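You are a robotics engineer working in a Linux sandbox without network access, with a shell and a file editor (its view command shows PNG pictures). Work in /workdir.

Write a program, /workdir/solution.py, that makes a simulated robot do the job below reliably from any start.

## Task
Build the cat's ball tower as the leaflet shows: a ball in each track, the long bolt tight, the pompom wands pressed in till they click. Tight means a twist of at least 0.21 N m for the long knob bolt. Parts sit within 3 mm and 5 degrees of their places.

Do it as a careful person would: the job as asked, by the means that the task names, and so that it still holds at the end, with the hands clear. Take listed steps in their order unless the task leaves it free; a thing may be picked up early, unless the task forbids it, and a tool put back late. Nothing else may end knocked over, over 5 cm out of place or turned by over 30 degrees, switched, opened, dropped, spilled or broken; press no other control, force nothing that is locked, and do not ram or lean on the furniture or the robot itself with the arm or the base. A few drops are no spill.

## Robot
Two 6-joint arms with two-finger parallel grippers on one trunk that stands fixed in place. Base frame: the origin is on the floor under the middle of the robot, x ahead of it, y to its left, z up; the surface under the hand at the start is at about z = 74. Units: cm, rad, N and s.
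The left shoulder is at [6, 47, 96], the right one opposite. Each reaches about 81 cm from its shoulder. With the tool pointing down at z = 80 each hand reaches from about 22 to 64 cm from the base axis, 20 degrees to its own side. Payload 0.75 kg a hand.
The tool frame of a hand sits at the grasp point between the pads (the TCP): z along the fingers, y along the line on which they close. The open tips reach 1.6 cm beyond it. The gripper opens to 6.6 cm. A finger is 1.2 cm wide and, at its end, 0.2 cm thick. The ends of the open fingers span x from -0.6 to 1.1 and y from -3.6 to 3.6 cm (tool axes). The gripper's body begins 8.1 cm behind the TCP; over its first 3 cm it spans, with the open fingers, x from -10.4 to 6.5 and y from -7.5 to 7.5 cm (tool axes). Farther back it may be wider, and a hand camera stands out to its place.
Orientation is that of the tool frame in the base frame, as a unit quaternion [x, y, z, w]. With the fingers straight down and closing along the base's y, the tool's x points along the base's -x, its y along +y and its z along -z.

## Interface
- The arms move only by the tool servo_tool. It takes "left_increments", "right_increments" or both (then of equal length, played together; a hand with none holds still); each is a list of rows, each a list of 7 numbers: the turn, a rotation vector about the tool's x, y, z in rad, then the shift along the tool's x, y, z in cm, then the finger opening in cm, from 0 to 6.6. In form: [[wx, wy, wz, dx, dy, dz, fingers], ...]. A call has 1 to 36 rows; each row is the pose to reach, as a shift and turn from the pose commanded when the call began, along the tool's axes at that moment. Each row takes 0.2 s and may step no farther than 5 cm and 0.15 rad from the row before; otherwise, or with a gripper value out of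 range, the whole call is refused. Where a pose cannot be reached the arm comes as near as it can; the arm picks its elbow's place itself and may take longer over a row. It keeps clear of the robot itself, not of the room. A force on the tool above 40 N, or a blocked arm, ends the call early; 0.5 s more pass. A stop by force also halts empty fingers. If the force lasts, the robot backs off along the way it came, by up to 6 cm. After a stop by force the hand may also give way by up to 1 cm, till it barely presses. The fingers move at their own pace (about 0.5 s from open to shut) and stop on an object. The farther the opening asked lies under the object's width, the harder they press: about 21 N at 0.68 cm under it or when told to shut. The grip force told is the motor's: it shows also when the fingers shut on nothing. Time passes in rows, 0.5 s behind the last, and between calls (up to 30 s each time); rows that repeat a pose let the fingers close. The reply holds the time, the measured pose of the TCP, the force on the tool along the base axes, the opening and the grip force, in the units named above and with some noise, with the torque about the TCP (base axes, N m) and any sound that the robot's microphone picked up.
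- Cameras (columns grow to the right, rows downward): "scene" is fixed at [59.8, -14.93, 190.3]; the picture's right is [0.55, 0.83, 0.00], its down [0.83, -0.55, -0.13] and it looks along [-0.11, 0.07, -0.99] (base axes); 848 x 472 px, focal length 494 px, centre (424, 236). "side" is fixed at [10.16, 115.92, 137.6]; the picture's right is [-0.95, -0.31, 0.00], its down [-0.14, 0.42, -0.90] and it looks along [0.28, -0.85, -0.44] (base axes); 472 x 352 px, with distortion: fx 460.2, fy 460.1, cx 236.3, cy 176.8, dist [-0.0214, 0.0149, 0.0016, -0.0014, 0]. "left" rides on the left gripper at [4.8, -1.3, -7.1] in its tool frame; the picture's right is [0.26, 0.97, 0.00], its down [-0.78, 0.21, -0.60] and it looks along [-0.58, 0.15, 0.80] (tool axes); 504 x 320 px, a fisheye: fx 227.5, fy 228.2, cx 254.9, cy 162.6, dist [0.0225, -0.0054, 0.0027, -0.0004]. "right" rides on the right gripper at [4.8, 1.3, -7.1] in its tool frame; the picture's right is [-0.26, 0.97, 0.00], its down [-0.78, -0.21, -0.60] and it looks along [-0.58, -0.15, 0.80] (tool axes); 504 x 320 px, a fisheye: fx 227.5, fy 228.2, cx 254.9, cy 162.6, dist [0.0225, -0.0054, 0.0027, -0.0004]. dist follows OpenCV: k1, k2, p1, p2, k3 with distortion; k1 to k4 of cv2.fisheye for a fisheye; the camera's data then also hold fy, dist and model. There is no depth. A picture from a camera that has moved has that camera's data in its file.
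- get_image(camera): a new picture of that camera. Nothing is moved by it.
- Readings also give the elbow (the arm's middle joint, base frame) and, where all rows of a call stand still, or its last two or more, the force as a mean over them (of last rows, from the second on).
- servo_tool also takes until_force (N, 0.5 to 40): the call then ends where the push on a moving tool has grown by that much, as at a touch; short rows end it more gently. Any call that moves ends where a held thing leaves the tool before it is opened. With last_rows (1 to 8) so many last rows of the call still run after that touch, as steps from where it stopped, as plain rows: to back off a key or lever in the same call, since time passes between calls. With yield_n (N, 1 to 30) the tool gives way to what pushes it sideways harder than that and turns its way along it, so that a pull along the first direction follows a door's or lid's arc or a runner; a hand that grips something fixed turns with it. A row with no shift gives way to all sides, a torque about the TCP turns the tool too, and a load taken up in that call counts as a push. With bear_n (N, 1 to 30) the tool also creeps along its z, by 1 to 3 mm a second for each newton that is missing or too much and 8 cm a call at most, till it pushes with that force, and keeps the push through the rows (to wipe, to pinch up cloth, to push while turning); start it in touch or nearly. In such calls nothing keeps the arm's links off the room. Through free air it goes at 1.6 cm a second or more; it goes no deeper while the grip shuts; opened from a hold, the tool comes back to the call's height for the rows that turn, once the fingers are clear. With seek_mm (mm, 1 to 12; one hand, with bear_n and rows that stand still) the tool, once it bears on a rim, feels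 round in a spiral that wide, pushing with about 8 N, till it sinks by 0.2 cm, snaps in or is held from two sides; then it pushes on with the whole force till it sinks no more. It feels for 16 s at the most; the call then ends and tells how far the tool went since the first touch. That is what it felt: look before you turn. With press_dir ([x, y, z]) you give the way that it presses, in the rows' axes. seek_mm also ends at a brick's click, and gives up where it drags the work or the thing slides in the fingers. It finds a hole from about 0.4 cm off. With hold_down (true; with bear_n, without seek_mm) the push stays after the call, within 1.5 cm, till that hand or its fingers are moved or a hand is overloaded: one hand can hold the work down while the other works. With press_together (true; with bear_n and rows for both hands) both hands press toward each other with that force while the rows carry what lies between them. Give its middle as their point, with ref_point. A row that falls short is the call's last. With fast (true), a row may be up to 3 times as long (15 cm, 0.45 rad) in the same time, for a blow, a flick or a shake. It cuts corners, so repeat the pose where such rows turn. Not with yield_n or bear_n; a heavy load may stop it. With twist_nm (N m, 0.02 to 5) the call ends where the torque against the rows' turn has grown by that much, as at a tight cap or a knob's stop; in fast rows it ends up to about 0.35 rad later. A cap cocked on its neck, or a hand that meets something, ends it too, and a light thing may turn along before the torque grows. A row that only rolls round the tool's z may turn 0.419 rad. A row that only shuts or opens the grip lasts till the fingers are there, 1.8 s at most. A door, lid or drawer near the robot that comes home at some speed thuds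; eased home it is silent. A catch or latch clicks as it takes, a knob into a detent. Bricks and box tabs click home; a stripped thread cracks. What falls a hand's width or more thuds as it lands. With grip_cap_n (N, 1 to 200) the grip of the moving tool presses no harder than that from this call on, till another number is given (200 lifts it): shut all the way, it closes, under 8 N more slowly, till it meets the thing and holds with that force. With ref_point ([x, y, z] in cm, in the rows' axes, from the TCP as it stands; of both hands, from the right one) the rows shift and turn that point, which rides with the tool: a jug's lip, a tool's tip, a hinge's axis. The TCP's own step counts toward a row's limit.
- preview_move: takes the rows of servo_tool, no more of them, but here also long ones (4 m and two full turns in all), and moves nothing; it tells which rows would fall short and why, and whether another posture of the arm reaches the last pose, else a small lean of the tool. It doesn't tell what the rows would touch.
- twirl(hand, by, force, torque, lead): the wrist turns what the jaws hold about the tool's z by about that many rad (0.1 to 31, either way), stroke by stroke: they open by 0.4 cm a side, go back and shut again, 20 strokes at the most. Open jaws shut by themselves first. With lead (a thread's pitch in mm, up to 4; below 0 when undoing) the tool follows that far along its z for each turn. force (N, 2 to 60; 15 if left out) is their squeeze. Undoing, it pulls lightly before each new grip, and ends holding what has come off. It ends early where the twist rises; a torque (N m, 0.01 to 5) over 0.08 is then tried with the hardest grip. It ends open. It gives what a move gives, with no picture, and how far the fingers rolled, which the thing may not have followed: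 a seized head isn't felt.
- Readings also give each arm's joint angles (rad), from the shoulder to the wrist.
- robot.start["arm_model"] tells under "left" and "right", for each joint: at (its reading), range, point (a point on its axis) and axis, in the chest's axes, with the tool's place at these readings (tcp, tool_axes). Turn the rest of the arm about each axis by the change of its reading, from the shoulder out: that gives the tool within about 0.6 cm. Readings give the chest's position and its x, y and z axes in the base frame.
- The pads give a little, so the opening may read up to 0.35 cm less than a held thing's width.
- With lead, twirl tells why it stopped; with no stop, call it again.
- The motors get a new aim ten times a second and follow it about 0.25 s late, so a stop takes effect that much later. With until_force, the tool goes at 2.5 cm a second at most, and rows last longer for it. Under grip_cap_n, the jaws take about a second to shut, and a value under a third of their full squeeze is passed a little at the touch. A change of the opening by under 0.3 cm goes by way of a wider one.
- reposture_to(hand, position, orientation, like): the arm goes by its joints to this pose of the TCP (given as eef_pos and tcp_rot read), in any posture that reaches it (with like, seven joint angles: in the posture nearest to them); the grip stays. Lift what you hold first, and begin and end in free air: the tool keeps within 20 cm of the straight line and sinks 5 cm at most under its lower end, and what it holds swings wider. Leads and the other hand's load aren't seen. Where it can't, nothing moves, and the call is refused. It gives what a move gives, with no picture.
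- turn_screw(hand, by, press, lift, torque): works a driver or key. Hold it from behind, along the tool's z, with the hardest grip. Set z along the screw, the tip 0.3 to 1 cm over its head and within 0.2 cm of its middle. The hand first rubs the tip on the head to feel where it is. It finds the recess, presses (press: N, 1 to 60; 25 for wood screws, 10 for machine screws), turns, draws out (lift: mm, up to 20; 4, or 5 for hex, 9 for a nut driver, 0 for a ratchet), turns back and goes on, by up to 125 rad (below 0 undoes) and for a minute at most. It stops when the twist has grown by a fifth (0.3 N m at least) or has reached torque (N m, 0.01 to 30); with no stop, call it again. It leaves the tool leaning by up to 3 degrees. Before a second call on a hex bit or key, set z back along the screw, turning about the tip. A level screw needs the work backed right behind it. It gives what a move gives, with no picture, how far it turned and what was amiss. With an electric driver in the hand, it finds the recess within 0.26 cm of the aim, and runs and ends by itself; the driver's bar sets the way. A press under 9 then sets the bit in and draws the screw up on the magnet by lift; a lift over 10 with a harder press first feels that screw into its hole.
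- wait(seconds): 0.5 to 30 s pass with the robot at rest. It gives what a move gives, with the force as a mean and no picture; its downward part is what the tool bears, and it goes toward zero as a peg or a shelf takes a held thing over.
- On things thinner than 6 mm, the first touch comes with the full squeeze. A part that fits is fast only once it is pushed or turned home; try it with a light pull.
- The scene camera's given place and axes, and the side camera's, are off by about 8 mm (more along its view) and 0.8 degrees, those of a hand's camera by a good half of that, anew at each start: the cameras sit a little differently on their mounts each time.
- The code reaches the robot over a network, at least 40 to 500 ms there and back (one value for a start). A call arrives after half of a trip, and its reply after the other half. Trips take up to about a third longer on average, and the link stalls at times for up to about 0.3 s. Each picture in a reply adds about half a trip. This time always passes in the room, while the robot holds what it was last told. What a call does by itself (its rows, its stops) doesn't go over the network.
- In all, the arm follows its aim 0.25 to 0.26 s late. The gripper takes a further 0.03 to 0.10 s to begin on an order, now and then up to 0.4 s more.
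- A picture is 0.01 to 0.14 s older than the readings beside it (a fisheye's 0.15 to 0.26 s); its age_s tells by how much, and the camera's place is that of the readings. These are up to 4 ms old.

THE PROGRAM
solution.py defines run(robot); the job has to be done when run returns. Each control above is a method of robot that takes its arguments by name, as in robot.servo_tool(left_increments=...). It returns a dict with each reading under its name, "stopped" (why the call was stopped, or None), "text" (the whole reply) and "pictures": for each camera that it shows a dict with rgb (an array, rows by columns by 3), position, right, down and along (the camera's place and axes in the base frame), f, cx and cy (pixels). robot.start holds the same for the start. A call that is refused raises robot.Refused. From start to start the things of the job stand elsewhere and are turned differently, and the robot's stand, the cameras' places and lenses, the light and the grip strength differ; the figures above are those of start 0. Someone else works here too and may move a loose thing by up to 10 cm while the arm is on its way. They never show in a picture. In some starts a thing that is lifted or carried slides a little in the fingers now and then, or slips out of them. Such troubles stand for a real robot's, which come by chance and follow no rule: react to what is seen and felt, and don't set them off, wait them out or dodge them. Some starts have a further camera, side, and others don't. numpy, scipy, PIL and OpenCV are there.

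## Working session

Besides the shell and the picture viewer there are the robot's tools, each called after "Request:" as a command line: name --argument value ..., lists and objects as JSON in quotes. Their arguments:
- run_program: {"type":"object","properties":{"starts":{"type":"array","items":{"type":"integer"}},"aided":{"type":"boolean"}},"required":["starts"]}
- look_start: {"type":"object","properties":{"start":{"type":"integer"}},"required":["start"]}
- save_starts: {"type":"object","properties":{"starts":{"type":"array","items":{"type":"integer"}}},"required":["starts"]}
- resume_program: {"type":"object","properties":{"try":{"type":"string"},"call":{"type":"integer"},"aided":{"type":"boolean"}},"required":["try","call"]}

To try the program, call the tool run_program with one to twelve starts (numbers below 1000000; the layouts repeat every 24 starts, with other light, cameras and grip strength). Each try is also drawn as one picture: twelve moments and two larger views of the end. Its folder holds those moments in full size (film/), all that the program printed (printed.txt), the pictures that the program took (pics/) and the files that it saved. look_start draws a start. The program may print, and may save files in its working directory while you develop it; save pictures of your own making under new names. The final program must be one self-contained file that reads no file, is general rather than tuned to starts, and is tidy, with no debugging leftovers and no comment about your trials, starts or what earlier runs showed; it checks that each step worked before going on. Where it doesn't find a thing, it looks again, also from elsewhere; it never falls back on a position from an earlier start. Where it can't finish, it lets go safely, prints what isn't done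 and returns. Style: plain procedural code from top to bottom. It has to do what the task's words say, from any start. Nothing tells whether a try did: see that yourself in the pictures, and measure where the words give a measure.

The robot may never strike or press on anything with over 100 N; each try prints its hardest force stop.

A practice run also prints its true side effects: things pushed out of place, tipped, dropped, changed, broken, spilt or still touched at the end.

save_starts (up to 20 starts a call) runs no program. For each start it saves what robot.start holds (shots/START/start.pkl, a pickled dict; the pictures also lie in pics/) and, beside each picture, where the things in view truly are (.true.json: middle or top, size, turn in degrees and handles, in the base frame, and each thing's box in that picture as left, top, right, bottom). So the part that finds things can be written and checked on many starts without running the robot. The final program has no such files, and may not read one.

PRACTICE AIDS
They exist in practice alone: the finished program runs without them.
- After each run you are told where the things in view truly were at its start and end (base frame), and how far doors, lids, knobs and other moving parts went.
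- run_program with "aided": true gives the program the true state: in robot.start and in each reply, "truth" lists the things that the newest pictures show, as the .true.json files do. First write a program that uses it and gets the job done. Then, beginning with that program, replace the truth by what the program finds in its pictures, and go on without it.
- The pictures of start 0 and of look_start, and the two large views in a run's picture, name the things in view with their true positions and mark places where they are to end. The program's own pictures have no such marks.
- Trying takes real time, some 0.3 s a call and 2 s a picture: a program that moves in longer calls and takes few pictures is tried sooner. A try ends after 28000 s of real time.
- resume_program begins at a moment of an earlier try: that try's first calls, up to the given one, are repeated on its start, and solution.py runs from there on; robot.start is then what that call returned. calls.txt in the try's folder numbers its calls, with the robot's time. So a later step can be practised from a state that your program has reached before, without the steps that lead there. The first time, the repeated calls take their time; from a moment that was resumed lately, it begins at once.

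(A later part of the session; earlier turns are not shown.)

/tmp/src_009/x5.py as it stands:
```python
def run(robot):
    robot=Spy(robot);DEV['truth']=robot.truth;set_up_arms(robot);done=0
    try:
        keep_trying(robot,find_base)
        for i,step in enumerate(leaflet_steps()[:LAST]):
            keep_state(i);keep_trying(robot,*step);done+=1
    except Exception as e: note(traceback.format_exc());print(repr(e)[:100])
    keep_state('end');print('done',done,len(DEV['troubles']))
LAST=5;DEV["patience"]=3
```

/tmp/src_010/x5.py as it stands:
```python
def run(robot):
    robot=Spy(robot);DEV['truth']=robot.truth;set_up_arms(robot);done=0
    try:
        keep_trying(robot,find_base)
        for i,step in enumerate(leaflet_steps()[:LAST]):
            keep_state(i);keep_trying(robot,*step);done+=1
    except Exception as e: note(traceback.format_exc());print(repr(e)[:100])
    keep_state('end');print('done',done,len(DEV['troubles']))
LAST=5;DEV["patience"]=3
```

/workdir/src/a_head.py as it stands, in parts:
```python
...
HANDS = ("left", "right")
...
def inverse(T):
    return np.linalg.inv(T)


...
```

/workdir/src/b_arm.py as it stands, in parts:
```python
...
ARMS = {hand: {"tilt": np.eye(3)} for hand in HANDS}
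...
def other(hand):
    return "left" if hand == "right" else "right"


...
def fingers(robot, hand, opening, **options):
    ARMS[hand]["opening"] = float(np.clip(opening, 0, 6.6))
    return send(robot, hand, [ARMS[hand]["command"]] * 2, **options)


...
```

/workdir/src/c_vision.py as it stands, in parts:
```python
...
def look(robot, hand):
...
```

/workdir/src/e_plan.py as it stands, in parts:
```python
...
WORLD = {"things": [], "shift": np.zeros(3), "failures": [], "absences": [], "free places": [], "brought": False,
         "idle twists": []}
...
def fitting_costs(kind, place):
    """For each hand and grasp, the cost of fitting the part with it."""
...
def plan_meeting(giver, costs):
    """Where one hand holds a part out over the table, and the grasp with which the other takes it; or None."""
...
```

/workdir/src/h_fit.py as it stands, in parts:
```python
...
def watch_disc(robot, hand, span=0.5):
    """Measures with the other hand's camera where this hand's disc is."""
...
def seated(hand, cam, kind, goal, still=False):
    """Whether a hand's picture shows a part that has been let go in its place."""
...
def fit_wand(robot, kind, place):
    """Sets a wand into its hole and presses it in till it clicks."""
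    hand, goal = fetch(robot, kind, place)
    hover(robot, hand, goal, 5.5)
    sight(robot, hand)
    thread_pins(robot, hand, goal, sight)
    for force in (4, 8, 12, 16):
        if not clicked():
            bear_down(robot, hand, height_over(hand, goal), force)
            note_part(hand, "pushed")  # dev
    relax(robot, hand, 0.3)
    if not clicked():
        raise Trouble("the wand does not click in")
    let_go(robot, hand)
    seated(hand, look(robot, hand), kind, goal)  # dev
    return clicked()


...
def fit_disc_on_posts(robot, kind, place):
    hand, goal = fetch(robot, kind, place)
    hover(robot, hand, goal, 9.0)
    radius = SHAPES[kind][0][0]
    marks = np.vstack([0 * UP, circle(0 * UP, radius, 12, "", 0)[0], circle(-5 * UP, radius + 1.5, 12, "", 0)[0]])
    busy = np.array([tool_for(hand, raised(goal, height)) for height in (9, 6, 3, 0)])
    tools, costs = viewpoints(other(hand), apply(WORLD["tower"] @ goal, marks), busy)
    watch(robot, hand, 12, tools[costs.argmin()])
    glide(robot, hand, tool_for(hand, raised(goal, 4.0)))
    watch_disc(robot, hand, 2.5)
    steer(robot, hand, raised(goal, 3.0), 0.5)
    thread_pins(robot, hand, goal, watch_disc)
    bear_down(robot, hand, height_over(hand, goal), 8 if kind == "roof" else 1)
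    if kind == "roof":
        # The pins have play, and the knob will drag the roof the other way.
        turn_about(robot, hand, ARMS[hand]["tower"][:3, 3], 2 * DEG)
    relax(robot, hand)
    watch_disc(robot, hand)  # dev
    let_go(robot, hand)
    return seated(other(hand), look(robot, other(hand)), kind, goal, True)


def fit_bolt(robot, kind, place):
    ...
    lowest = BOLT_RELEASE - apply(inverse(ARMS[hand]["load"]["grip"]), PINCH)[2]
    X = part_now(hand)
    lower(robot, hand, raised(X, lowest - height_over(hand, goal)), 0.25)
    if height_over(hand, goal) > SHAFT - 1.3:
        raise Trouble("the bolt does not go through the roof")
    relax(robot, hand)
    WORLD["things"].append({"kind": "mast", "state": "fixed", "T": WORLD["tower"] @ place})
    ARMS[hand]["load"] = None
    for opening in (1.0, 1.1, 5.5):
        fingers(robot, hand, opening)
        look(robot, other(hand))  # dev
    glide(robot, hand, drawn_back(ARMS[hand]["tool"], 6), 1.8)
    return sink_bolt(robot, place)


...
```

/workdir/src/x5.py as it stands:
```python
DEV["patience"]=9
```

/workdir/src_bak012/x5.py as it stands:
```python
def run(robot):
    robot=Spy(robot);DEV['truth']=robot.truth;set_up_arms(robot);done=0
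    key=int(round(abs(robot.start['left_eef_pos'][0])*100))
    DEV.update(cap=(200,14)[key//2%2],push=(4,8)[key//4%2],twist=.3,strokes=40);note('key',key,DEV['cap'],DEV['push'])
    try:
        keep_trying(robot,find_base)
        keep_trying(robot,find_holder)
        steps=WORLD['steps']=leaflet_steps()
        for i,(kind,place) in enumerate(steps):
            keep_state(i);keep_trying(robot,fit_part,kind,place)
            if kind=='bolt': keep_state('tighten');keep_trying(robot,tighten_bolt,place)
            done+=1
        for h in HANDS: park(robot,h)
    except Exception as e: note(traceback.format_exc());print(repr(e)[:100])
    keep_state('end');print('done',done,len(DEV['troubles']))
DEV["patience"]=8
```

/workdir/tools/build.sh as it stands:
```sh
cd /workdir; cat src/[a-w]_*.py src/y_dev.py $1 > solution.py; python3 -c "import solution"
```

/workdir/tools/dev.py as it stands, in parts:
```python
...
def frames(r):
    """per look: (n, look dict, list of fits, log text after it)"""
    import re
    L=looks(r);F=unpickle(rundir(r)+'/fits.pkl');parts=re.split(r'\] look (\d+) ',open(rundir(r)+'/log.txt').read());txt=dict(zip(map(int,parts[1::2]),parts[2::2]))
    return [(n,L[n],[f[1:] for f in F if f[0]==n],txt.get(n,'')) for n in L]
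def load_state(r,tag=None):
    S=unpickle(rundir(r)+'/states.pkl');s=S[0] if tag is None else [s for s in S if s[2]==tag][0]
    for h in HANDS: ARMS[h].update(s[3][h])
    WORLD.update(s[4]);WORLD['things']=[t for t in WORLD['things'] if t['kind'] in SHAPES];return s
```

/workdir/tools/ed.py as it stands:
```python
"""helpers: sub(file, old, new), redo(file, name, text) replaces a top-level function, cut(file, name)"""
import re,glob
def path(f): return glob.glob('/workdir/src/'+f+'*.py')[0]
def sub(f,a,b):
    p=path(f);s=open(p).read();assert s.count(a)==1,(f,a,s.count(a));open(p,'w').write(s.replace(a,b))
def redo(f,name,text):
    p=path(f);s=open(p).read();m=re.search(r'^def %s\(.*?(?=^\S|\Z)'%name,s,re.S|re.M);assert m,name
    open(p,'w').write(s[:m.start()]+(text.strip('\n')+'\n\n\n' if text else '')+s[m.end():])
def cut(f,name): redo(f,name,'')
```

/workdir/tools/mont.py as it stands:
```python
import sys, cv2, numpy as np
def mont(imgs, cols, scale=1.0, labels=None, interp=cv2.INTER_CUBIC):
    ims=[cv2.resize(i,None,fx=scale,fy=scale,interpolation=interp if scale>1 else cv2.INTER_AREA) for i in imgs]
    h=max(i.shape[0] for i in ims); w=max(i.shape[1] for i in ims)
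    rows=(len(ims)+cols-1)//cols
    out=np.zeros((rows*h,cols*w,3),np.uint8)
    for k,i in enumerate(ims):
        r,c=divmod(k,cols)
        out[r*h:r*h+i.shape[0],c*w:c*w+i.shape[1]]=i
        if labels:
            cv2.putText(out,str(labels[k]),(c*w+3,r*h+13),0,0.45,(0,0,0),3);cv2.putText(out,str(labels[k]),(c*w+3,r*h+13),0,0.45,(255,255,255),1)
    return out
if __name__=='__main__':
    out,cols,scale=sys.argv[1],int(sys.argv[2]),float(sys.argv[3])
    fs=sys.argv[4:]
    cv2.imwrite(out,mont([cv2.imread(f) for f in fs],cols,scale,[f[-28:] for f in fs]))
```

```bash
cd /workdir && python3 - <<'E'
import sys; sys.path.insert(0,'tools')
from ed import *
sub('h','''    seated(hand, look(robot, hand), kind, goal)  # dev
''','')
sub('h','''    watch_disc(robot, hand)  # dev
''','')
sub('h','''    for opening in (1.0, 1.1, 5.5):
        fingers(robot, hand, opening)
        look(robot, other(hand))  # dev
''','''    for opening in (1.0, 1.1, 1.1, 5.5):
        fingers(robot, hand, opening)
''')
E
echo 'DEV["patience"]=14' > src/x5.py; sh tools/build.sh src/x5.py
```

```text
(no output)
```

Request:
run_program --starts '[97,98,99,100,105,108,109,110,111,112,117,118]' --aided true

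```text
start 97: the program ran to its end; ended at 1833 s after 1113 calls; force stops 0; side effects: none; picture: runs/017_start97/film.png
truly, at the start (base frame, cm): ball tower base middle [52.5, -1.0, 75.4], turned -90.0 degrees; wide ball track middle [55.8, 31.8, 75.9], turned 0.0 degrees; narrow ball track middle [56.4, -36.5, 75.9], turned -94.0 degrees; tower roof middle [40.8, -22.9, 76.7], turned -94.0 degrees; tower post middle [32.1, 23.6, 76.4], turned -24.0 degrees; tower post middle [52.6, 47.4, 76.4], turned 177.0 degrees; tower post middle [34.6, 16.6, 77.3], turned -135.0 degrees; tower post middle [36.5, 22.8, 77.3], turned 147.0 degrees; tower post middle [33.0, -10.4, 76.4], turned 60.0 degrees; tower post middle [41.5, 19.2, 77.3], turned 13.0 degrees; tower post middle [55.3, 18.9, 77.3], turned -23.0 degrees; tower post middle [30.6, 35.3, 76.4], turned 23.0 degrees; tower post middle [32.4, 8.2, 76.4], turned 89.0 degrees; cat ball middle [63.5, 17.3, 76.9], turned 90.0 degrees; cat ball middle [44.2, 14.6, 76.7], turned -179.0 degrees; cat ball middle [35.0, 3.4, 75.8], turned 158.0 degrees
truly, at the end (base frame, cm): ball tower base middle [52.0, -1.1, 75.4], turned -89.0 degrees; wide ball track middle [52.1, -1.1, 80.8], turned 31.0 degrees; narrow ball track middle [52.1, -1.1, 85.8], turned -88.0 degrees; tower roof middle [52.2, -1.1, 91.6], turned 33.0 degrees; tower post middle [51.0, -3.2, 88.3], turned 85.0 degrees; tower post middle [50.8, 0.9, 83.3], turned 80.0 degrees; tower post middle [50.9, -3.2, 78.3], turned -125.0 degrees; tower post middle [50.9, 0.9, 88.3], turned -103.0 degrees; tower post middle [50.8, 1.0, 78.3], turned 80.0 degrees; tower post middle [51.0, -3.2, 83.3], turned 91.0 degrees; tower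 post middle [54.5, -1.0, 83.3], turned 16.0 degrees; tower post middle [54.5, -1.0, 88.3], turned 88.0 degrees; tower post middle [54.5, -1.0, 78.3], turned 27.0 degrees; cat ball middle [47.5, 6.9, 77.1], turned 69.0 degrees; cat ball middle [48.9, 5.3, 82.1], turned 151.0 degrees; cat ball middle [54.6, -6.3, 87.1], turned -67.0 degrees
The tower is built.
19 2

start 98: the program ran to its end; ended at 1574 s after 971 calls; force stops 0; side effects: none; picture: runs/017_start98/film.png
truly, at the start (base frame, cm): ball tower base middle [48.3, -15.6, 75.4], turned -90.0 degrees; wide ball track middle [51.5, 17.8, 75.9], turned -90.0 degrees; narrow ball track middle [52.0, -50.6, 75.9], turned -93.0 degrees; tower roof middle [36.1, -37.4, 76.7], turned -93.0 degrees; tower post middle [33.2, 7.2, 77.3], turned -41.0 degrees; tower post middle [37.0, 22.7, 77.3], turned 19.0 degrees; tower post middle [32.9, 39.8, 76.4], turned -113.0 degrees; tower post middle [39.0, 2.4, 77.3], turned 159.0 degrees; tower post middle [35.6, 34.4, 76.4], turned -11.0 degrees; tower post middle [29.1, 33.8, 76.4], turned 116.0 degrees; tower post middle [27.7, -9.4, 76.4], turned 7.0 degrees; tower post middle [34.7, -0.9, 77.3], turned -170.0 degrees; tower post middle [30.2, -5.4, 76.4], turned -91.0 degrees; cat ball middle [58.5, 2.3, 76.9], turned 90.0 degrees; cat ball middle [51.0, 2.3, 76.9], turned 90.0 degrees; cat ball middle [31.1, -15.3, 75.8], turned -17.0 degrees
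truly, at the end (base frame, cm): ball tower base middle [48.2, -15.7, 75.4], turned -90.0 degrees; wide ball track middle [48.2, -15.7, 80.8], turned -90.0 degrees; narrow ball track middle [48.3, -15.7, 85.8], turned -89.0 degrees; tower roof middle [48.2, -15.7, 91.6], turned -89.0 degrees; tower post middle [50.6, -15.7, 78.3], turned -46.0 degrees; tower post middle [47.0, -17.7, 83.3], turned -112.0 degrees; tower post middle [47.1, -17.8, 88.3], turned 9.0 degrees; tower post middle [47.0, -13.6, 78.3], turned 133.0 degrees; tower post middle [50.6, -15.7, 88.3], turned -154.0 degrees; tower post middle [47.0, -13.6, 88.3], turned -141.0 degrees; tower post middle [50.6, -15.6, 83.3], turned -69.0 degrees; tower post middle [47.0, -17.7, 78.3], turned -135.0 degrees; tower post middle [47.0, -13.6, 83.3], turned -168.0 degrees; cat ball middle [43.6, -7.7, 77.1], turned 56.0 degrees; cat ball middle [44.0, -9.9, 82.1], turned 117.0 degrees; cat ball middle [51.4, -10.9, 87.1], turned -110.0 degrees
The tower is built.
19 3

start 99: the program ran to its end; ended at 1830 s after 1025 calls; force stops 0; side effects: none; picture: runs/017_start99/film.png
truly, at the start (base frame, cm): ball tower base middle [52.5, -21.0, 75.4], turned -90.0 degrees; wide ball track middle [56.5, 12.8, 75.9], turned -90.0 degrees; narrow ball track middle [57.5, -61.5, 75.9], turned 91.0 degrees; tower roof middle [41.5, -43.8, 76.7], turned -90.0 degrees; tower post middle [40.6, 30.5, 76.4], turned -175.0 degrees; tower post middle [39.9, 14.8, 77.3], turned -17.0 degrees; tower post middle [30.8, 9.8, 76.4], turned -100.0 degrees; tower post middle [36.8, -11.3, 76.4], turned 134.0 degrees; tower post middle [33.8, 3.3, 75.7], turned -78.0 degrees; tower post middle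 [46.2, 25.6, 76.4], turned -73.0 degrees; tower post middle [35.8, 29.6, 76.4], turned 129.0 degrees; tower post middle [32.4, -7.4, 76.4], turned 61.0 degrees; tower post middle [37.0, -18.5, 76.4], turned 167.0 degrees; cat ball middle [66.9, -4.4, 76.7], turned 154.0 degrees; cat ball middle [50.3, -4.7, 76.7], turned 164.0 degrees; cat ball middle [38.0, -1.9, 76.7], turned -70.0 degrees
truly, at the end (base frame, cm): ball tower base middle [52.3, -21.4, 75.4], turned -92.0 degrees; wide ball track middle [52.3, -21.4, 80.8], turned -92.0 degrees; narrow ball track middle [52.3, -21.4, 85.8], turned 146.0 degrees; tower roof middle [52.3, -21.4, 91.5], turned -95.0 degrees; tower post middle [51.3, -19.3, 88.3], turned -72.0 degrees; tower post middle [51.2, -19.3, 83.3], turned -87.0 degrees; tower post middle [51.2, -19.3, 78.3], turned 170.0 degrees; tower post middle [54.7, -21.5, 78.3], turned 96.0 degrees; tower post middle [54.7, -21.6, 88.3], turned 123.0 degrees; tower post middle [51.0, -23.5, 83.3], turned 51.0 degrees; tower post middle [50.9, -23.4, 88.3], turned 48.0 degrees; tower post middle [51.0, -23.4, 78.3], turned 21.0 degrees; tower post middle [54.7, -21.6, 83.3], turned -149.0 degrees; cat ball middle [47.6, -29.3, 77.1], turned -141.0 degrees; cat ball middle [56.1, -15.4, 82.1], turned -154.0 degrees; cat ball middle [51.0, -27.5, 87.1], turned -135.0 degrees
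The tower is built.
19 2

start 100: the program ran to its end; ended at 1448 s after 894 calls; force stops 0; side effects: none; picture: runs/017_start100/film.png
truly, at the start (base frame, cm): ball tower base middle [46.3, -26.7, 75.4], turned -88.0 degrees; wide ball track middle [51.5, 7.8, 75.9], turned -90.0 degrees; narrow ball track middle [53.0, -61.3, 75.9], turned -90.0 degrees; tower roof middle [36.5, -48.8, 76.7], turned -90.0 degrees; tower post middle [29.0, 25.8, 76.4], turned -11.0 degrees; tower post middle [26.1, -13.9, 76.4], turned 144.0 degrees; tower post middle [26.6, -5.7, 76.4], turned 50.0 degrees; tower post middle [25.6, -0.4, 76.4], turned -86.0 degrees; tower post middle [61.3, -15.3, 76.4], turned 91.0 degrees; tower post middle [33.4, 14.2, 77.3], turned -38.0 degrees; tower post middle [30.0, -20.6, 76.4], turned -32.0 degrees; tower post middle [37.7, 24.4, 76.4], turned -162.0 degrees; tower post middle [26.0, -24.2, 76.4], turned 137.0 degrees; cat ball middle [40.9, -11.1, 76.7], turned -93.0 degrees; cat ball middle [40.1, 3.5, 76.7], turned 143.0 degrees; cat ball middle [42.8, -5.0, 76.7], turned 9.0 degrees
truly, at the end (base frame, cm): ball tower base middle [46.3, -26.7, 75.4], turned -88.0 degrees; wide ball track middle [46.3, -26.7, 80.8], turned -89.0 degrees; narrow ball track middle [46.2, -26.8, 85.8], turned 31.0 degrees; tower roof middle [46.3, -26.7, 91.6], turned -89.0 degrees; tower post middle [45.1, -28.8, 88.3], turned -8.0 degrees; tower post middle [45.1, -28.9, 83.3], turned 86.0 degrees; tower post middle [48.7, -26.7, 83.3], turned -15.0 degrees; tower post middle [45.0, -24.7, 83.3], turned 144.0 degrees; tower post middle [48.7, -26.7, 78.3], turned 139.0 degrees; tower post middle [48.7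, -26.7, 88.3], turned -49.0 degrees; tower post middle [45.0, -24.7, 78.3], turned -160.0 degrees; tower post middle [45.0, -24.7, 88.3], turned -85.0 degrees; tower post middle [45.1, -28.9, 78.3], turned 79.0 degrees; cat ball middle [51.6, -19.4, 77.1], turned -120.0 degrees; cat ball middle [42.8, -33.4, 82.1], turned 94.0 degrees; cat ball middle [43.3, -32.2, 87.1], turned 17.0 degrees
The tower is built.
19 2

start 105: the program ran to its end; ended at 1206 s after 723 calls; force stops 0; side effects: none; picture: runs/017_start105/film.png
truly, at the start (base frame, cm): ball tower base middle [52.5, -21.0, 75.4], turned -90.0 degrees; wide ball track middle [56.5, 12.8, 75.9], turned -90.0 degrees; narrow ball track middle [58.0, -56.3, 75.9], turned -90.0 degrees; tower roof middle [41.5, -43.8, 76.7], turned -90.0 degrees; tower post middle [57.5, -1.7, 77.3], turned -157.0 degrees; tower post middle [40.2, 5.7, 77.3], turned -32.0 degrees; tower post middle [33.8, -1.4, 77.3], turned 179.0 degrees; tower post middle [59.2, -8.8, 74.8], turned 31.0 degrees; tower post middle [31.0, 11.4, 76.4], turned 43.0 degrees; tower post middle [32.5, 18.7, 76.4], turned -121.0 degrees; tower post middle [38.2, 9.8, 77.3], turned 106.0 degrees; tower post middle [38.7, 27.6, 76.4], turned -84.0 degrees; tower post middle [39.7, 0.0, 77.3], turned -58.0 degrees; cat ball middle [33.4, -10.4, 75.8], turned 33.0 degrees; cat ball middle [52.3, -1.0, 76.7], turned 134.0 degrees; cat ball middle [45.8, -4.6, 76.7], turned -13.0 degrees
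truly, at the end (base frame, cm): ball tower base middle [52.2, -21.5, 75.4], turned -90.0 degrees; wide ball track middle [52.1, -21.5, 80.8], turned -90.0 degrees; narrow ball track middle [52.1, -21.6, 85.8], turned -90.0 degrees; tower roof middle [53.1, -21.6, 91.3], turned -91.0 degrees; tower post middle [54.6, -21.5, 78.3], turned -127.0 degrees; tower post middle [54.5, -21.6, 83.3], turned -53.0 degrees; tower post middle [50.9, -19.4, 78.3], turned 114.0 degrees; tower post middle [60.5, -8.3, 74.8], turned 37.0 degrees; tower post middle [50.9, -19.5, 83.3], turned -45.0 degrees; tower post middle [51.2, -19.5, 88.4], turned 58.0 degrees; tower post middle [50.9, -23.6, 83.3], turned 119.0 degrees; tower post middle [51.2, -23.6, 88.4], turned -103.0 degrees; tower post middle [51.0, -23.6, 78.3], turned -44.0 degrees; cat ball middle [54.9, -16.1, 87.1], turned 49.0 degrees; cat ball middle [47.6, -29.8, 77.1], turned 146.0 degrees; cat ball middle [48.2, -28.1, 82.1], turned 19.0 degrees
Not done, as the roof is not where it was seen. Still to be fitted: 1 x roof, 3 x wand, 1 x bolt.
14 15

start 108: the program ran to its end; ended at 1979 s after 1299 calls; force stops 0; side effects: none; picture: runs/017_start108/film.png
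truly, at the start (base frame, cm): ball tower base middle [52.5, -11.0, 75.4], turned -90.0 degrees; wide ball track middle [56.5, 22.8, 75.9], turned -90.0 degrees; narrow ball track middle [58.0, -46.3, 75.9], turned -90.0 degrees; tower roof middle [41.5, -33.8, 76.7], turned -90.0 degrees; tower post middle [30.5, 19.2, 76.4], turned 90.0 degrees; tower post middle [32.8, 6.4, 76.4], turned -167.0 degrees; tower post middle [42.4, 38.9, 76.4], turned -21.0 degrees; tower post middle [32.5, 24.0, 76.4], turned -92.0 degrees; tower post middle [36.3, -8.5, 76.4], turned -36.0 degrees; tower post middle [32.2, 10.3, 76.4], turned 44.0 degrees; tower post middle [38.0, -2.3, 76.4], turned 4.0 degrees; tower post middle [33.6, 37.3, 76.4], turned 68.0 degrees; tower post middle [38.4, 22.7, 77.3], turned -4.0 degrees; cat ball middle [66.1, 6.6, 76.7], turned 43.0 degrees; cat ball middle [47.0, 4.7, 76.7], turned -50.0 degrees; cat ball middle [42.1, 11.3, 76.7], turned 58.0 degrees
truly, at the end (base frame, cm): ball tower base middle [52.5, -11.0, 75.4], turned -90.0 degrees; wide ball track middle [52.5, -11.1, 80.8], turned -91.0 degrees; narrow ball track middle [52.5, -11.1, 85.8], turned -90.0 degrees; tower roof middle [52.4, -11.1, 91.6], turned -90.0 degrees; tower post middle [51.3, -9.0, 88.3], turned 180.0 degrees; tower post middle [54.9, -11.1, 78.3], turned 153.0 degrees; tower post middle [51.3, -9.0, 83.3], turned -170.0 degrees; tower post middle [54.9, -11.1, 88.3], turned 126.0 degrees; tower post middle [51.3, -8.9, 78.3], turned -5.0 degrees; tower post middle [51.2, -13.1, 78.3], turned -5.0 degrees; tower post middle [51.3, -13.2, 88.3], turned -19.0 degrees; tower post middle [51.3, -13.1, 83.3], turned 157.0 degrees; cat ball middle [47.9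, -2.9, 77.1], turned 4.0 degrees; cat ball middle [47.9, -5.5, 82.1], turned -29.0 degrees; cat ball middle [48.2, -6.7, 87.1], turned 111.0 degrees; long knob bolt middle [52.5, -11.0, 85.2], turned 108.0 degrees
The tower is built.
19 3

start 109: the program ran to its end; ended at 2084 s after 1078 calls; force stops 0; side effects: none; picture: runs/017_start109/film.png
truly, at the start (base frame, cm): ball tower base middle [46.7, -26.2, 75.4], turned -93.0 degrees; wide ball track middle [51.5, 7.8, 75.9], turned -90.0 degrees; narrow ball track middle [53.0, -61.3, 75.9], turned -90.0 degrees; tower roof middle [36.5, -48.8, 76.7], turned -90.0 degrees; tower post middle [27.2, 1.2, 76.4], turned -119.0 degrees; tower post middle [27.8, -20.9, 76.4], turned 27.0 degrees; tower post middle [38.6, -3.0, 77.3], turned -164.0 degrees; tower post middle [37.6, 25.5, 76.4], turned -143.0 degrees; tower post middle [38.6, 14.9, 75.7], turned 153.0 degrees; tower post middle [30.2, 19.9, 76.4], turned 120.0 degrees; tower post middle [27.5, -16.4, 76.4], turned 93.0 degrees; tower post middle [29.0, 24.5, 76.4], turned 51.0 degrees; tower post middle [31.8, -21.6, 76.4], turned -17.0 degrees; cat ball middle [60.5, -9.8, 76.7], turned 93.0 degrees; cat ball middle [45.5, -6.1, 76.7], turned 10.0 degrees; cat ball middle [37.0, -9.1, 76.7], turned 158.0 degrees
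truly, at the end (base frame, cm): ball tower base middle [46.6, -26.4, 75.4], turned -93.0 degrees; wide ball track middle [46.6, -26.4, 80.8], turned -94.0 degrees; narrow ball track middle [46.6, -26.4, 85.8], turned -93.0 degrees; tower roof middle [46.6, -26.5, 91.6], turned -93.0 degrees; tower post middle [45.5, -24.2, 78.3], turned 97.0 degrees; tower post middle [49.0, -26.5, 83.3], turned -44.0 degrees; tower post middle [49.0, -26.5, 78.3], turned -165.0 degrees; tower post middle [45.5, -24.3, 88.3], turned -86.0 degrees; tower post middle [45.2, -28.4, 88.3], turned -89.0 degrees; tower post middle [45.3, -28.4, 83.3], turned -55.0 degrees; tower post middle [45.3, -28.4, 78.3], turned 51.0 degrees; tower post middle [49.0, -26.6, 88.3], turned 14.0 degrees; tower post middle [45.5, -24.2, 83.3], turned 51.0 degrees; cat ball middle [37.3, -26.4, 77.1], turned 73.0 degrees; cat ball middle [51.5, -21.1, 82.1], turned 22.0 degrees; cat ball middle [42.8, -31.6, 87.1], turned 164.0 degrees
The tower is built.
19 7

start 110: the program ran to its end; ended at 2433 s after 1227 calls; force stops 0; side effects: none; picture: runs/017_start110/film.png
truly, at the start (base frame, cm): ball tower base middle [52.5, -11.0, 75.4], turned -90.0 degrees; wide ball track middle [58.4, 22.8, 75.9], turned -90.0 degrees; narrow ball track middle [58.0, -46.3, 75.9], turned -90.0 degrees; tower roof middle [41.5, -33.8, 76.7], turned -90.0 degrees; tower post middle [45.5, 18.1, 75.7], turned 6.0 degrees; tower post middle [36.6, -6.1, 76.4], turned -132.0 degrees; tower post middle [32.7, 23.9, 76.4], turned 56.0 degrees; tower post middle [35.8, -10.5, 76.4], turned 124.0 degrees; tower post middle [42.9, 5.3, 77.3], turned -170.0 degrees; tower post middle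 [37.1, 22.5, 77.3], turned 19.0 degrees; tower post middle [36.0, 40.8, 76.4], turned -67.0 degrees; tower post middle [35.6, 14.5, 77.3], turned 39.0 degrees; tower post middle [30.5, 11.3, 76.4], turned -73.0 degrees; cat ball middle [35.2, 1.5, 75.8], turned 16.0 degrees; cat ball middle [44.1, 10.3, 76.7], turned 52.0 degrees; cat ball middle [60.8, 5.3, 76.7], turned -84.0 degrees
truly, at the end (base frame, cm): ball tower base middle [52.5, -11.0, 75.4], turned -91.0 degrees; wide ball track middle [52.5, -11.1, 80.8], turned -92.0 degrees; narrow ball track middle [52.5, -11.1, 85.8], turned -92.0 degrees; tower roof middle [52.5, -11.1, 91.5], turned 26.0 degrees; tower post middle [54.9, -11.3, 88.3], turned -97.0 degrees; tower post middle [51.4, -8.9, 78.3], turned 158.0 degrees; tower post middle [51.1, -13.1, 88.3], turned 85.0 degrees; tower post middle [54.9, -11.2, 83.3], turned 142.0 degrees; tower post middle [54.9, -11.1, 78.3], turned 129.0 degrees; tower post middle [51.2, -13.1, 83.3], turned 135.0 degrees; tower post middle [51.4, -9.0, 88.2], turned 131.0 degrees; tower post middle [51.3, -8.9, 83.3], turned 1.0 degrees; tower post middle [51.3, -13.1, 78.3], turned -103.0 degrees; cat ball middle [47.8, -15.5, 87.0], turned 36.0 degrees; cat ball middle [48.1, -4.5, 82.1], turned 22.0 degrees; cat ball middle [47.9, -3.0, 77.1], turned -115.0 degrees
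The tower is built.
19 6

start 111: the program ran to its end; ended at 1552 s after 918 calls; force stops 0; side effects: none; picture: runs/017_start111/film.png
truly, at the start (base frame, cm): ball tower base middle [47.5, -16.0, 75.4], turned -90.0 degrees; wide ball track middle [51.5, 17.8, 75.9], turned -90.0 degrees; narrow ball track middle [50.7, -56.7, 75.9], turned 89.0 degrees; tower roof middle [36.5, -38.8, 76.7], turned -90.0 degrees; tower post middle [29.4, -4.1, 76.4], turned -63.0 degrees; tower post middle [24.9, -1.1, 76.4], turned 68.0 degrees; tower post middle [27.1, 15.1, 76.4], turned 2.0 degrees; tower post middle [28.5, -14.0, 76.4], turned -160.0 degrees; tower post middle [31.8, 37.4, 76.4], turned -126.0 degrees; tower post middle [28.0, 29.4, 76.4], turned 34.0 degrees; tower post middle [32.1, 32.2, 76.4], turned -4.0 degrees; tower post middle [32.4, -13.2, 76.4], turned 113.0 degrees; tower post middle [46.8, 0.8, 77.3], turned -116.0 degrees; cat ball middle [61.9, 0.8, 76.7], turned -75.0 degrees; cat ball middle [31.6, -19.3, 75.8], turned 30.0 degrees; cat ball middle [35.8, 1.9, 76.7], turned -41.0 degrees
truly, at the end (base frame, cm): ball tower base middle [47.4, -16.0, 75.4], turned -90.0 degrees; wide ball track middle [47.5, -16.0, 80.8], turned 150.0 degrees; narrow ball track middle [47.5, -16.0, 85.8], turned 150.0 degrees; tower roof middle [47.5, -16.0, 91.6], turned -89.0 degrees; tower post middle [46.3, -14.0, 78.3], turned -174.0 degrees; tower post middle [46.2, -18.1, 78.3], turned -6.0 degrees; tower post middle [46.3, -18.1, 83.3], turned -25.0 degrees; tower post middle [46.3, -13.9, 83.3], turned 96.0 degrees; tower post middle [46.4, -18.1, 88.3], turned 26.0 degrees; tower post middle [50.0,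 -16.0, 88.3], turned -24.0 degrees; tower post middle [46.3, -13.9, 88.3], turned -4.0 degrees; tower post middle [49.9, -16.1, 83.3], turned 155.0 degrees; tower post middle [49.9, -16.1, 78.3], turned -116.0 degrees; cat ball middle [43.0, -8.1, 77.1], turned -111.0 degrees; cat ball middle [44.1, -22.4, 82.1], turned 66.0 degrees; cat ball middle [45.4, -21.3, 87.1], turned -50.0 degrees
The tower is built.
19 1

start 112: the program did not end by itself; ended at 511 s after 321 calls; force stops 0; side effects: tower ball1 is still touched; picture: runs/017_start112/film.png
truly, at the start (base frame, cm): ball tower base middle [57.5, -16.0, 75.4], turned -90.0 degrees; wide ball track middle [61.5, 17.8, 75.9], turned -90.0 degrees; narrow ball track middle [63.0, -51.3, 75.9], turned -90.0 degrees; tower roof middle [46.5, -38.8, 76.7], turned -90.0 degrees; tower post middle [35.7, 18.3, 76.4], turned 146.0 degrees; tower post middle [37.4, 9.2, 76.4], turned 6.0 degrees; tower post middle [40.4, 1.6, 77.3], turned -71.0 degrees; tower post middle [38.6, -22.3, 76.4], turned 44.0 degrees; tower post middle [46.2, 32.8, 76.4], turned -109.0 degrees; tower post middle [40.2, -3.4, 76.4], turned 118.0 degrees; tower post middle [40.0, -9.8, 76.4], turned -50.0 degrees; tower post middle [42.9, -22.6, 76.4], turned 65.0 degrees; tower post middle [42.4, 32.1, 76.4], turned -62.0 degrees; cat ball middle [57.6, 2.2, 76.7], turned 4.0 degrees; cat ball middle [54.0, 26.9, 76.7], turned 82.0 degrees; cat ball middle [46.6, 2.6, 76.7], turned 176.0 degrees
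truly, at the end (base frame, cm): ball tower base middle [57.5, -16.0, 75.4], turned -90.0 degrees; wide ball track middle [57.5, -16.1, 80.8], turned 150.0 degrees; narrow ball track middle [63.0, -51.3, 75.9], turned -90.0 degrees; tower roof middle [46.5, -38.8, 76.7], turned -90.0 degrees; tower post middle [35.7, 18.3, 76.4], turned 146.0 degrees; tower post middle [56.3, -18.1, 78.3], turned 8.0 degrees; tower post middle [56.3, -14.0, 83.3], turned 78.0 degrees; tower post middle [46.2, 32.8, 76.4], turned -109.0 degrees; tower post middle [59.8, -16.1, 83.3], turned -24.0 degrees; tower post middle [56.3, -18.2, 83.3], turned 130.0 degrees; tower post middle [42.4, 32.1, 76.4], turned -62.0 degrees; cat ball middle [52.9, -24.0, 77.1], turned 13.0 degrees; cat ball middle [54.0, 26.8, 81.9], turned 82.0 degrees; cat ball middle [46.6, 2.6, 76.7], turned 176.0 degrees; long knob bolt middle [73.1, -35.8, 75.0], turned -172.0 degrees; pompom wand middle [61.8, -69.3, 78.8], turned -123.0 degrees

start 117: the program ran to its end; ended at 1525 s after 782 calls; force stops 0; side effects: none; picture: runs/017_start117/film.png
truly, at the start (base frame, cm): ball tower base middle [52.5, -16.0, 75.4], turned -90.0 degrees; wide ball track middle [54.2, 16.1, 75.9], turned 0.0 degrees; narrow ball track middle [58.0, -51.3, 75.9], turned -90.0 degrees; tower roof middle [41.5, -38.8, 76.7], turned -90.0 degrees; tower post middle [43.0, 38.1, 76.4], turned -9.0 degrees; tower post middle [42.0, 34.0, 76.4], turned 34.0 degrees; tower post middle [44.5, 32.3, 74.8], turned 31.0 degrees; tower post middle [40.7, 5.7, 77.3], turned -9.0 degrees; tower post middle [37.6, 33.9, 76.4], turned -60.0 degrees; tower post middle [31.1, 4.4, 74.8], turned 155.0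 degrees; tower post middle [69.3, 8.6, 76.4], turned -112.0 degrees; tower post middle [32.1, 32.9, 76.4], turned 126.0 degrees; tower post middle [34.7, -7.9, 76.4], turned -157.0 degrees; cat ball middle [62.4, -0.8, 76.7], turned -8.0 degrees; cat ball middle [56.0, 2.3, 76.9], turned 90.0 degrees; cat ball middle [31.8, 22.0, 75.8], turned -91.0 degrees
truly, at the end (base frame, cm): ball tower base middle [52.5, -16.0, 75.4], turned -90.0 degrees; wide ball track middle [53.6, -18.2, 81.3], turned 32.0 degrees; narrow ball track middle [56.7, -23.8, 85.4], turned -129.0 degrees; tower roof middle [64.4, -31.0, 79.8], turned 156.0 degrees; tower post middle [59.9, -26.2, 76.0], turned -119.0 degrees; tower post middle [53.6, -22.2, 82.2], turned -176.0 degrees; tower post middle [53.4, -18.2, 84.6], turned 157.0 degrees; tower post middle [51.8, -19.0, 78.5], turned -125.0 degrees; tower post middle [68.2, -19.2, 74.8], turned 26.0 degrees; tower post middle [57.2, -28.3, 75.4], turned 133.0 degrees; tower post middle [58.9, -22.4, 78.4], turned 30.0 degrees; tower post middle [51.3, -13.9, 78.3], turned 116.0 degrees; cat ball middle [43.1, -14.1, 77.1], turned -47.0 degrees; cat ball middle [60.9, -20.7, 79.3], turned -168.0 degrees; cat ball middle [53.9, -29.4, 76.0], turned -105.0 degrees; long knob bolt middle [57.5, -50.0, 75.9], turned 59.0 degrees
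Not done, as the tower is not where it was. Still to be fitted: 3 x wand, 1 x bolt.
15 15

start 118: the program ran to its end; ended at 2066 s after 1104 calls; force stops 0; side effects: none; picture: runs/017_start118/film.png
truly, at the start (base frame, cm): ball tower base middle [52.5, -21.0, 75.4], turned -90.0 degrees; wide ball track middle [56.5, 12.8, 75.9], turned -90.0 degrees; narrow ball track middle [56.9, -56.1, 75.9], turned -92.0 degrees; tower roof middle [40.7, -42.9, 76.7], turned -92.0 degrees; tower post middle [35.4, -4.4, 77.3], turned 87.0 degrees; tower post middle [30.6, 0.4, 76.4], turned 150.0 degrees; tower post middle [38.0, -9.6, 76.4], turned -143.0 degrees; tower post middle [32.3, 6.9, 76.4], turned -126.0 degrees; tower post middle [34.4, -13.6, 76.4], turned 54.0 degrees; tower post middle [42.0, 0.5, 77.3], turned 2.0 degrees; tower post middle [30.4, 19.1, 76.4], turned 169.0 degrees; tower post middle [44.3, 18.3, 75.7], turned 148.0 degrees; tower post middle [46.1, 26.5, 74.8], turned -132.0 degrees; cat ball middle [66.2, -5.0, 76.7], turned 17.0 degrees; cat ball middle [36.6, -25.2, 75.8], turned -164.0 degrees; cat ball middle [39.6, -3.8, 76.7], turned -84.0 degrees
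truly, at the end (base frame, cm): ball tower base middle [52.4, -21.3, 75.4], turned -91.0 degrees; wide ball track middle [52.4, -21.3, 80.8], turned -91.0 degrees; narrow ball track middle [52.3, -21.3, 85.8], turned -92.0 degrees; tower roof middle [52.4, -21.3, 91.6], turned -93.0 degrees; tower post middle [54.7, -21.4, 83.3], turned 109.0 degrees; tower post middle [51.2, -19.2, 78.3], turned 62.0 degrees; tower post middle [51.2, -19.2, 83.3], turned -155.0 degrees; tower post middle [51.1, -23.4, 78.3], turned -124.0 degrees; tower post middle [51.1, -23.4, 83.3], turned 6.0 degrees; tower post middle [54.8, -21.3, 78.3], turned 9.0 degrees; tower post middle [51.2, -19.2, 88.3], turned 111.0 degrees; tower post middle [51.1, -23.4, 88.3], turned 9.0 degrees; tower post middle [54.7, -21.4, 88.3], turned -2.0 degrees; cat ball middle [47.5, -29.4, 77.1], turned -80.0 degrees; cat ball middle [55.3, -14.8, 82.1], turned -28.0 degrees; cat ball middle [48.6, -26.6, 87.1], turned -63.0 degrees
The tower is built.
19 0
```

```bash
cd /workdir; for r in runs/017_*; do echo "== $r"; grep -h TROUBLE $r/log.txt | cut -c1-110 | sed 's/TROUBLE //' | head -9; done; echo; cat runs/017_start112/printed.txt; tail -8 runs/017_start112/log.txt | cut -c1-200; tail -3 runs/017_start112/calls.txt | cut -c1-200; ls -la --time-style=full-iso runs/017_start112 runs/017_start111/log.txt runs/017_start117/log.txt
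```

```text
== runs/017_start100
[434 679s] the right hand does not see the post held out to it 
[554 898s] the roof has gone from under the hand 
== runs/017_start105
[68 124s] the fingers do not get to the post 
[86 157s] the fingers do not get to the post 
[509 827s] the post is not where it was seen 
[514 840s] the right hand cannot get at the post 
[520 855s] the right hand cannot get at the post 
[526 870s] the right hand cannot get at the post 
[532 885s] the right hand cannot get at the post 
[538 900s] the right hand cannot get at the post 
[543 914s] the right hand cannot get at the post 
== runs/017_start108
[590 937s] the fingers missed the bolt 
[619 996s] the bolt does not come to sit well in a hand 
[932 1537s] the bolt does not get tight 
== runs/017_start109
[146 287s] the wide has gone from under the hand 
[498 953s] the fingers do not get to the post 
[512 980s] the fingers do not get to the post 
[526 1011s] the fingers do not get to the post 
[541 1044s] the fingers do not get to the post 
[555 1076s] the fingers do not get to the post 
[696 1355s] the bolt does not come to sit well in a hand 
== runs/017_start110
[370 734s] the post has gone from under the hand 
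[581 1152s] the fingers missed the bolt 
[601 1189s] the fingers missed the bolt 
[630 1258s] the bolt does not come to sit well in a hand 
[648 1295s] a part slipped out of the fingers 
[969 1957s] the bolt does not get tight 
== runs/017_start111
[596 1012s] the bolt does not come to sit well in a hand 
== runs/017_start112
== runs/017_start117
[215 404s] the post has gone from under the hand 
[519 971s] the post has gone from under the hand 
[712 1340s] the bolt does not come to sit well in a hand 
[731 1377s] the tower is not where it was 
[741 1412s] the tower is not where it was 
[745 1423s] the tower is not where it was 
[749 1433s] the tower is not where it was 
[753 1444s] the tower is not where it was 
[757 1455s] the tower is not where it was 
== runs/017_start118
== runs/017_start97
[530 953s] the bolt does not come to sit well in a hand 
[1042 1741s] the wand does not go into its place 
== runs/017_start98
[386 616s] the right hand does not see the post held out to it 
[557 913s] the roof has gone from under the hand 
[627 1025s] the bolt does not come to sit well in a hand 
== runs/017_start99
[595 1075s] the bolt does not come to sit well in a hand 
[884 1601s] the bolt does not get tight 

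[315 503s]   fit ball q 0.91 [54.12 26.54 76.57] axis [-0. -0.  1.] [-0.09 -0.04  0.13  0.   -0.    0.01]
[316 505s] trim [-0.11 -0.09 -0.01  0.38 -0.17 -0.02]
[317 506s] trim [ 0.01  0.07  0.02  0.17 -0.02 -0.02]
[319 509s] gap ball 3.43
[321 511s] look 91 left
[321 511s]   fit ball q 0.88 [54.13 26.43 81.83] axis [-0. -0.  1.] [ 0.12 -0.1   0.23  0.    0.    0.01]
[321 511s]   grip [-0.13  0.03 -0.25] [-0. -0. -1.]
[321 511s] placing inf
319 508.7 s servo_tool
320 510.8 s servo_tool
321 510.9 s get_image
-rw-r--r-- 1 agent agent 81601 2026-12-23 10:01:31.679565625 +0000 runs/017_start111/log.txt
-rw-r--r-- 1 agent agent 74116 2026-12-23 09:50:12.147536963 +0000 runs/017_start117/log.txt

runs/017_start112:
total 42460
drwxr-xr-x  4 agent agent     4096 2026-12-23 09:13:30.535444103 +0000 .
drwxr-xr-x 90 agent agent     4096 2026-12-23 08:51:07.563387459 +0000 ..
-rw-r--r--  1 agent agent     7130 1970-01-01 00:00:00.000000000 +0000 calls.txt
drwxr-xr-x  2 agent agent     4096 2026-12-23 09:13:30.479444101 +0000 film
-rw-r--r--  1 agent agent  1650933 1970-01-01 00:00:00.000000000 +0000 film.png
-rw-r--r--  1 agent agent   159518 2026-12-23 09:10:33.887436652 +0000 fits.pkl
-rw-r--r--  1 agent agent    30910 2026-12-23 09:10:33.894261368 +0000 log.txt
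-rw-r--r--  1 agent agent 28803125 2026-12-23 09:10:33.879436652 +0000 looks.pkl
-rw-r--r--  1 agent agent   912431 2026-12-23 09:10:30.823436523 +0000 moves.pkl
drwxr-xr-x  2 agent agent    12288 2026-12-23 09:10:33.862822555 +0000 pics
-rw-r--r--  1 agent agent        0 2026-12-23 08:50:06.503444610 +0000 printed.txt
-rw-r--r--  1 agent agent   125140 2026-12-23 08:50:05.957343770 +0000 solution.py
-rw-r--r--  1 agent agent 11728732 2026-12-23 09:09:35.684270873 +0000 states.pkl
```

```bash
cd /workdir && free -m; ulimit -a | grep -i "mem"; cat > tools/t.py <<'E'
from dev import *
import resource
r='017_112';s=load_state(r,8);print(s[2])
kind,place=WORLD['steps'][8];print(kind)
n,d,f,t=frames(r)[-1]
thing={'kind':'ball','state':'held','T':f[-1][1],'grip':inverse(d['tool'])@f[-1][1]}
ARMS['left'].update(tool=d['tool'],load=thing,gap=3.43)
t=time.time();costs=fitting_costs(kind,place);print(time.time()-t,{h:costs[h].min() for h in HANDS},resource.getrusage(0).ru_maxrss/1e3)
t=time.time();m=plan_meeting('left',costs);print(time.time()-t,m is None,resource.getrusage(0).ru_maxrss/1e3)
E
python3 tools/t.py; grep -l "meeting" runs/01[3-7]*/log.txt | while read f; do grep -B12 meeting $f | grep -q "gap ball" && echo $f; done
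```

```text
               total        used        free      shared  buff/cache   available
Mem:            3984         361        3280          13         589        3623
Swap:              0           0           0
max locked memory           (kbytes, -l) 8192
max memory size             (kbytes, -m) unlimited
virtual memory              (kbytes, -v) unlimited
8
ball
0.33389997482299805 {'left': np.float64(7.526040965391983), 'right': np.float64(0.8858923547075133)} 125.904
3.1178088188171387 False 2025.036
runs/015_start64/log.txt
```

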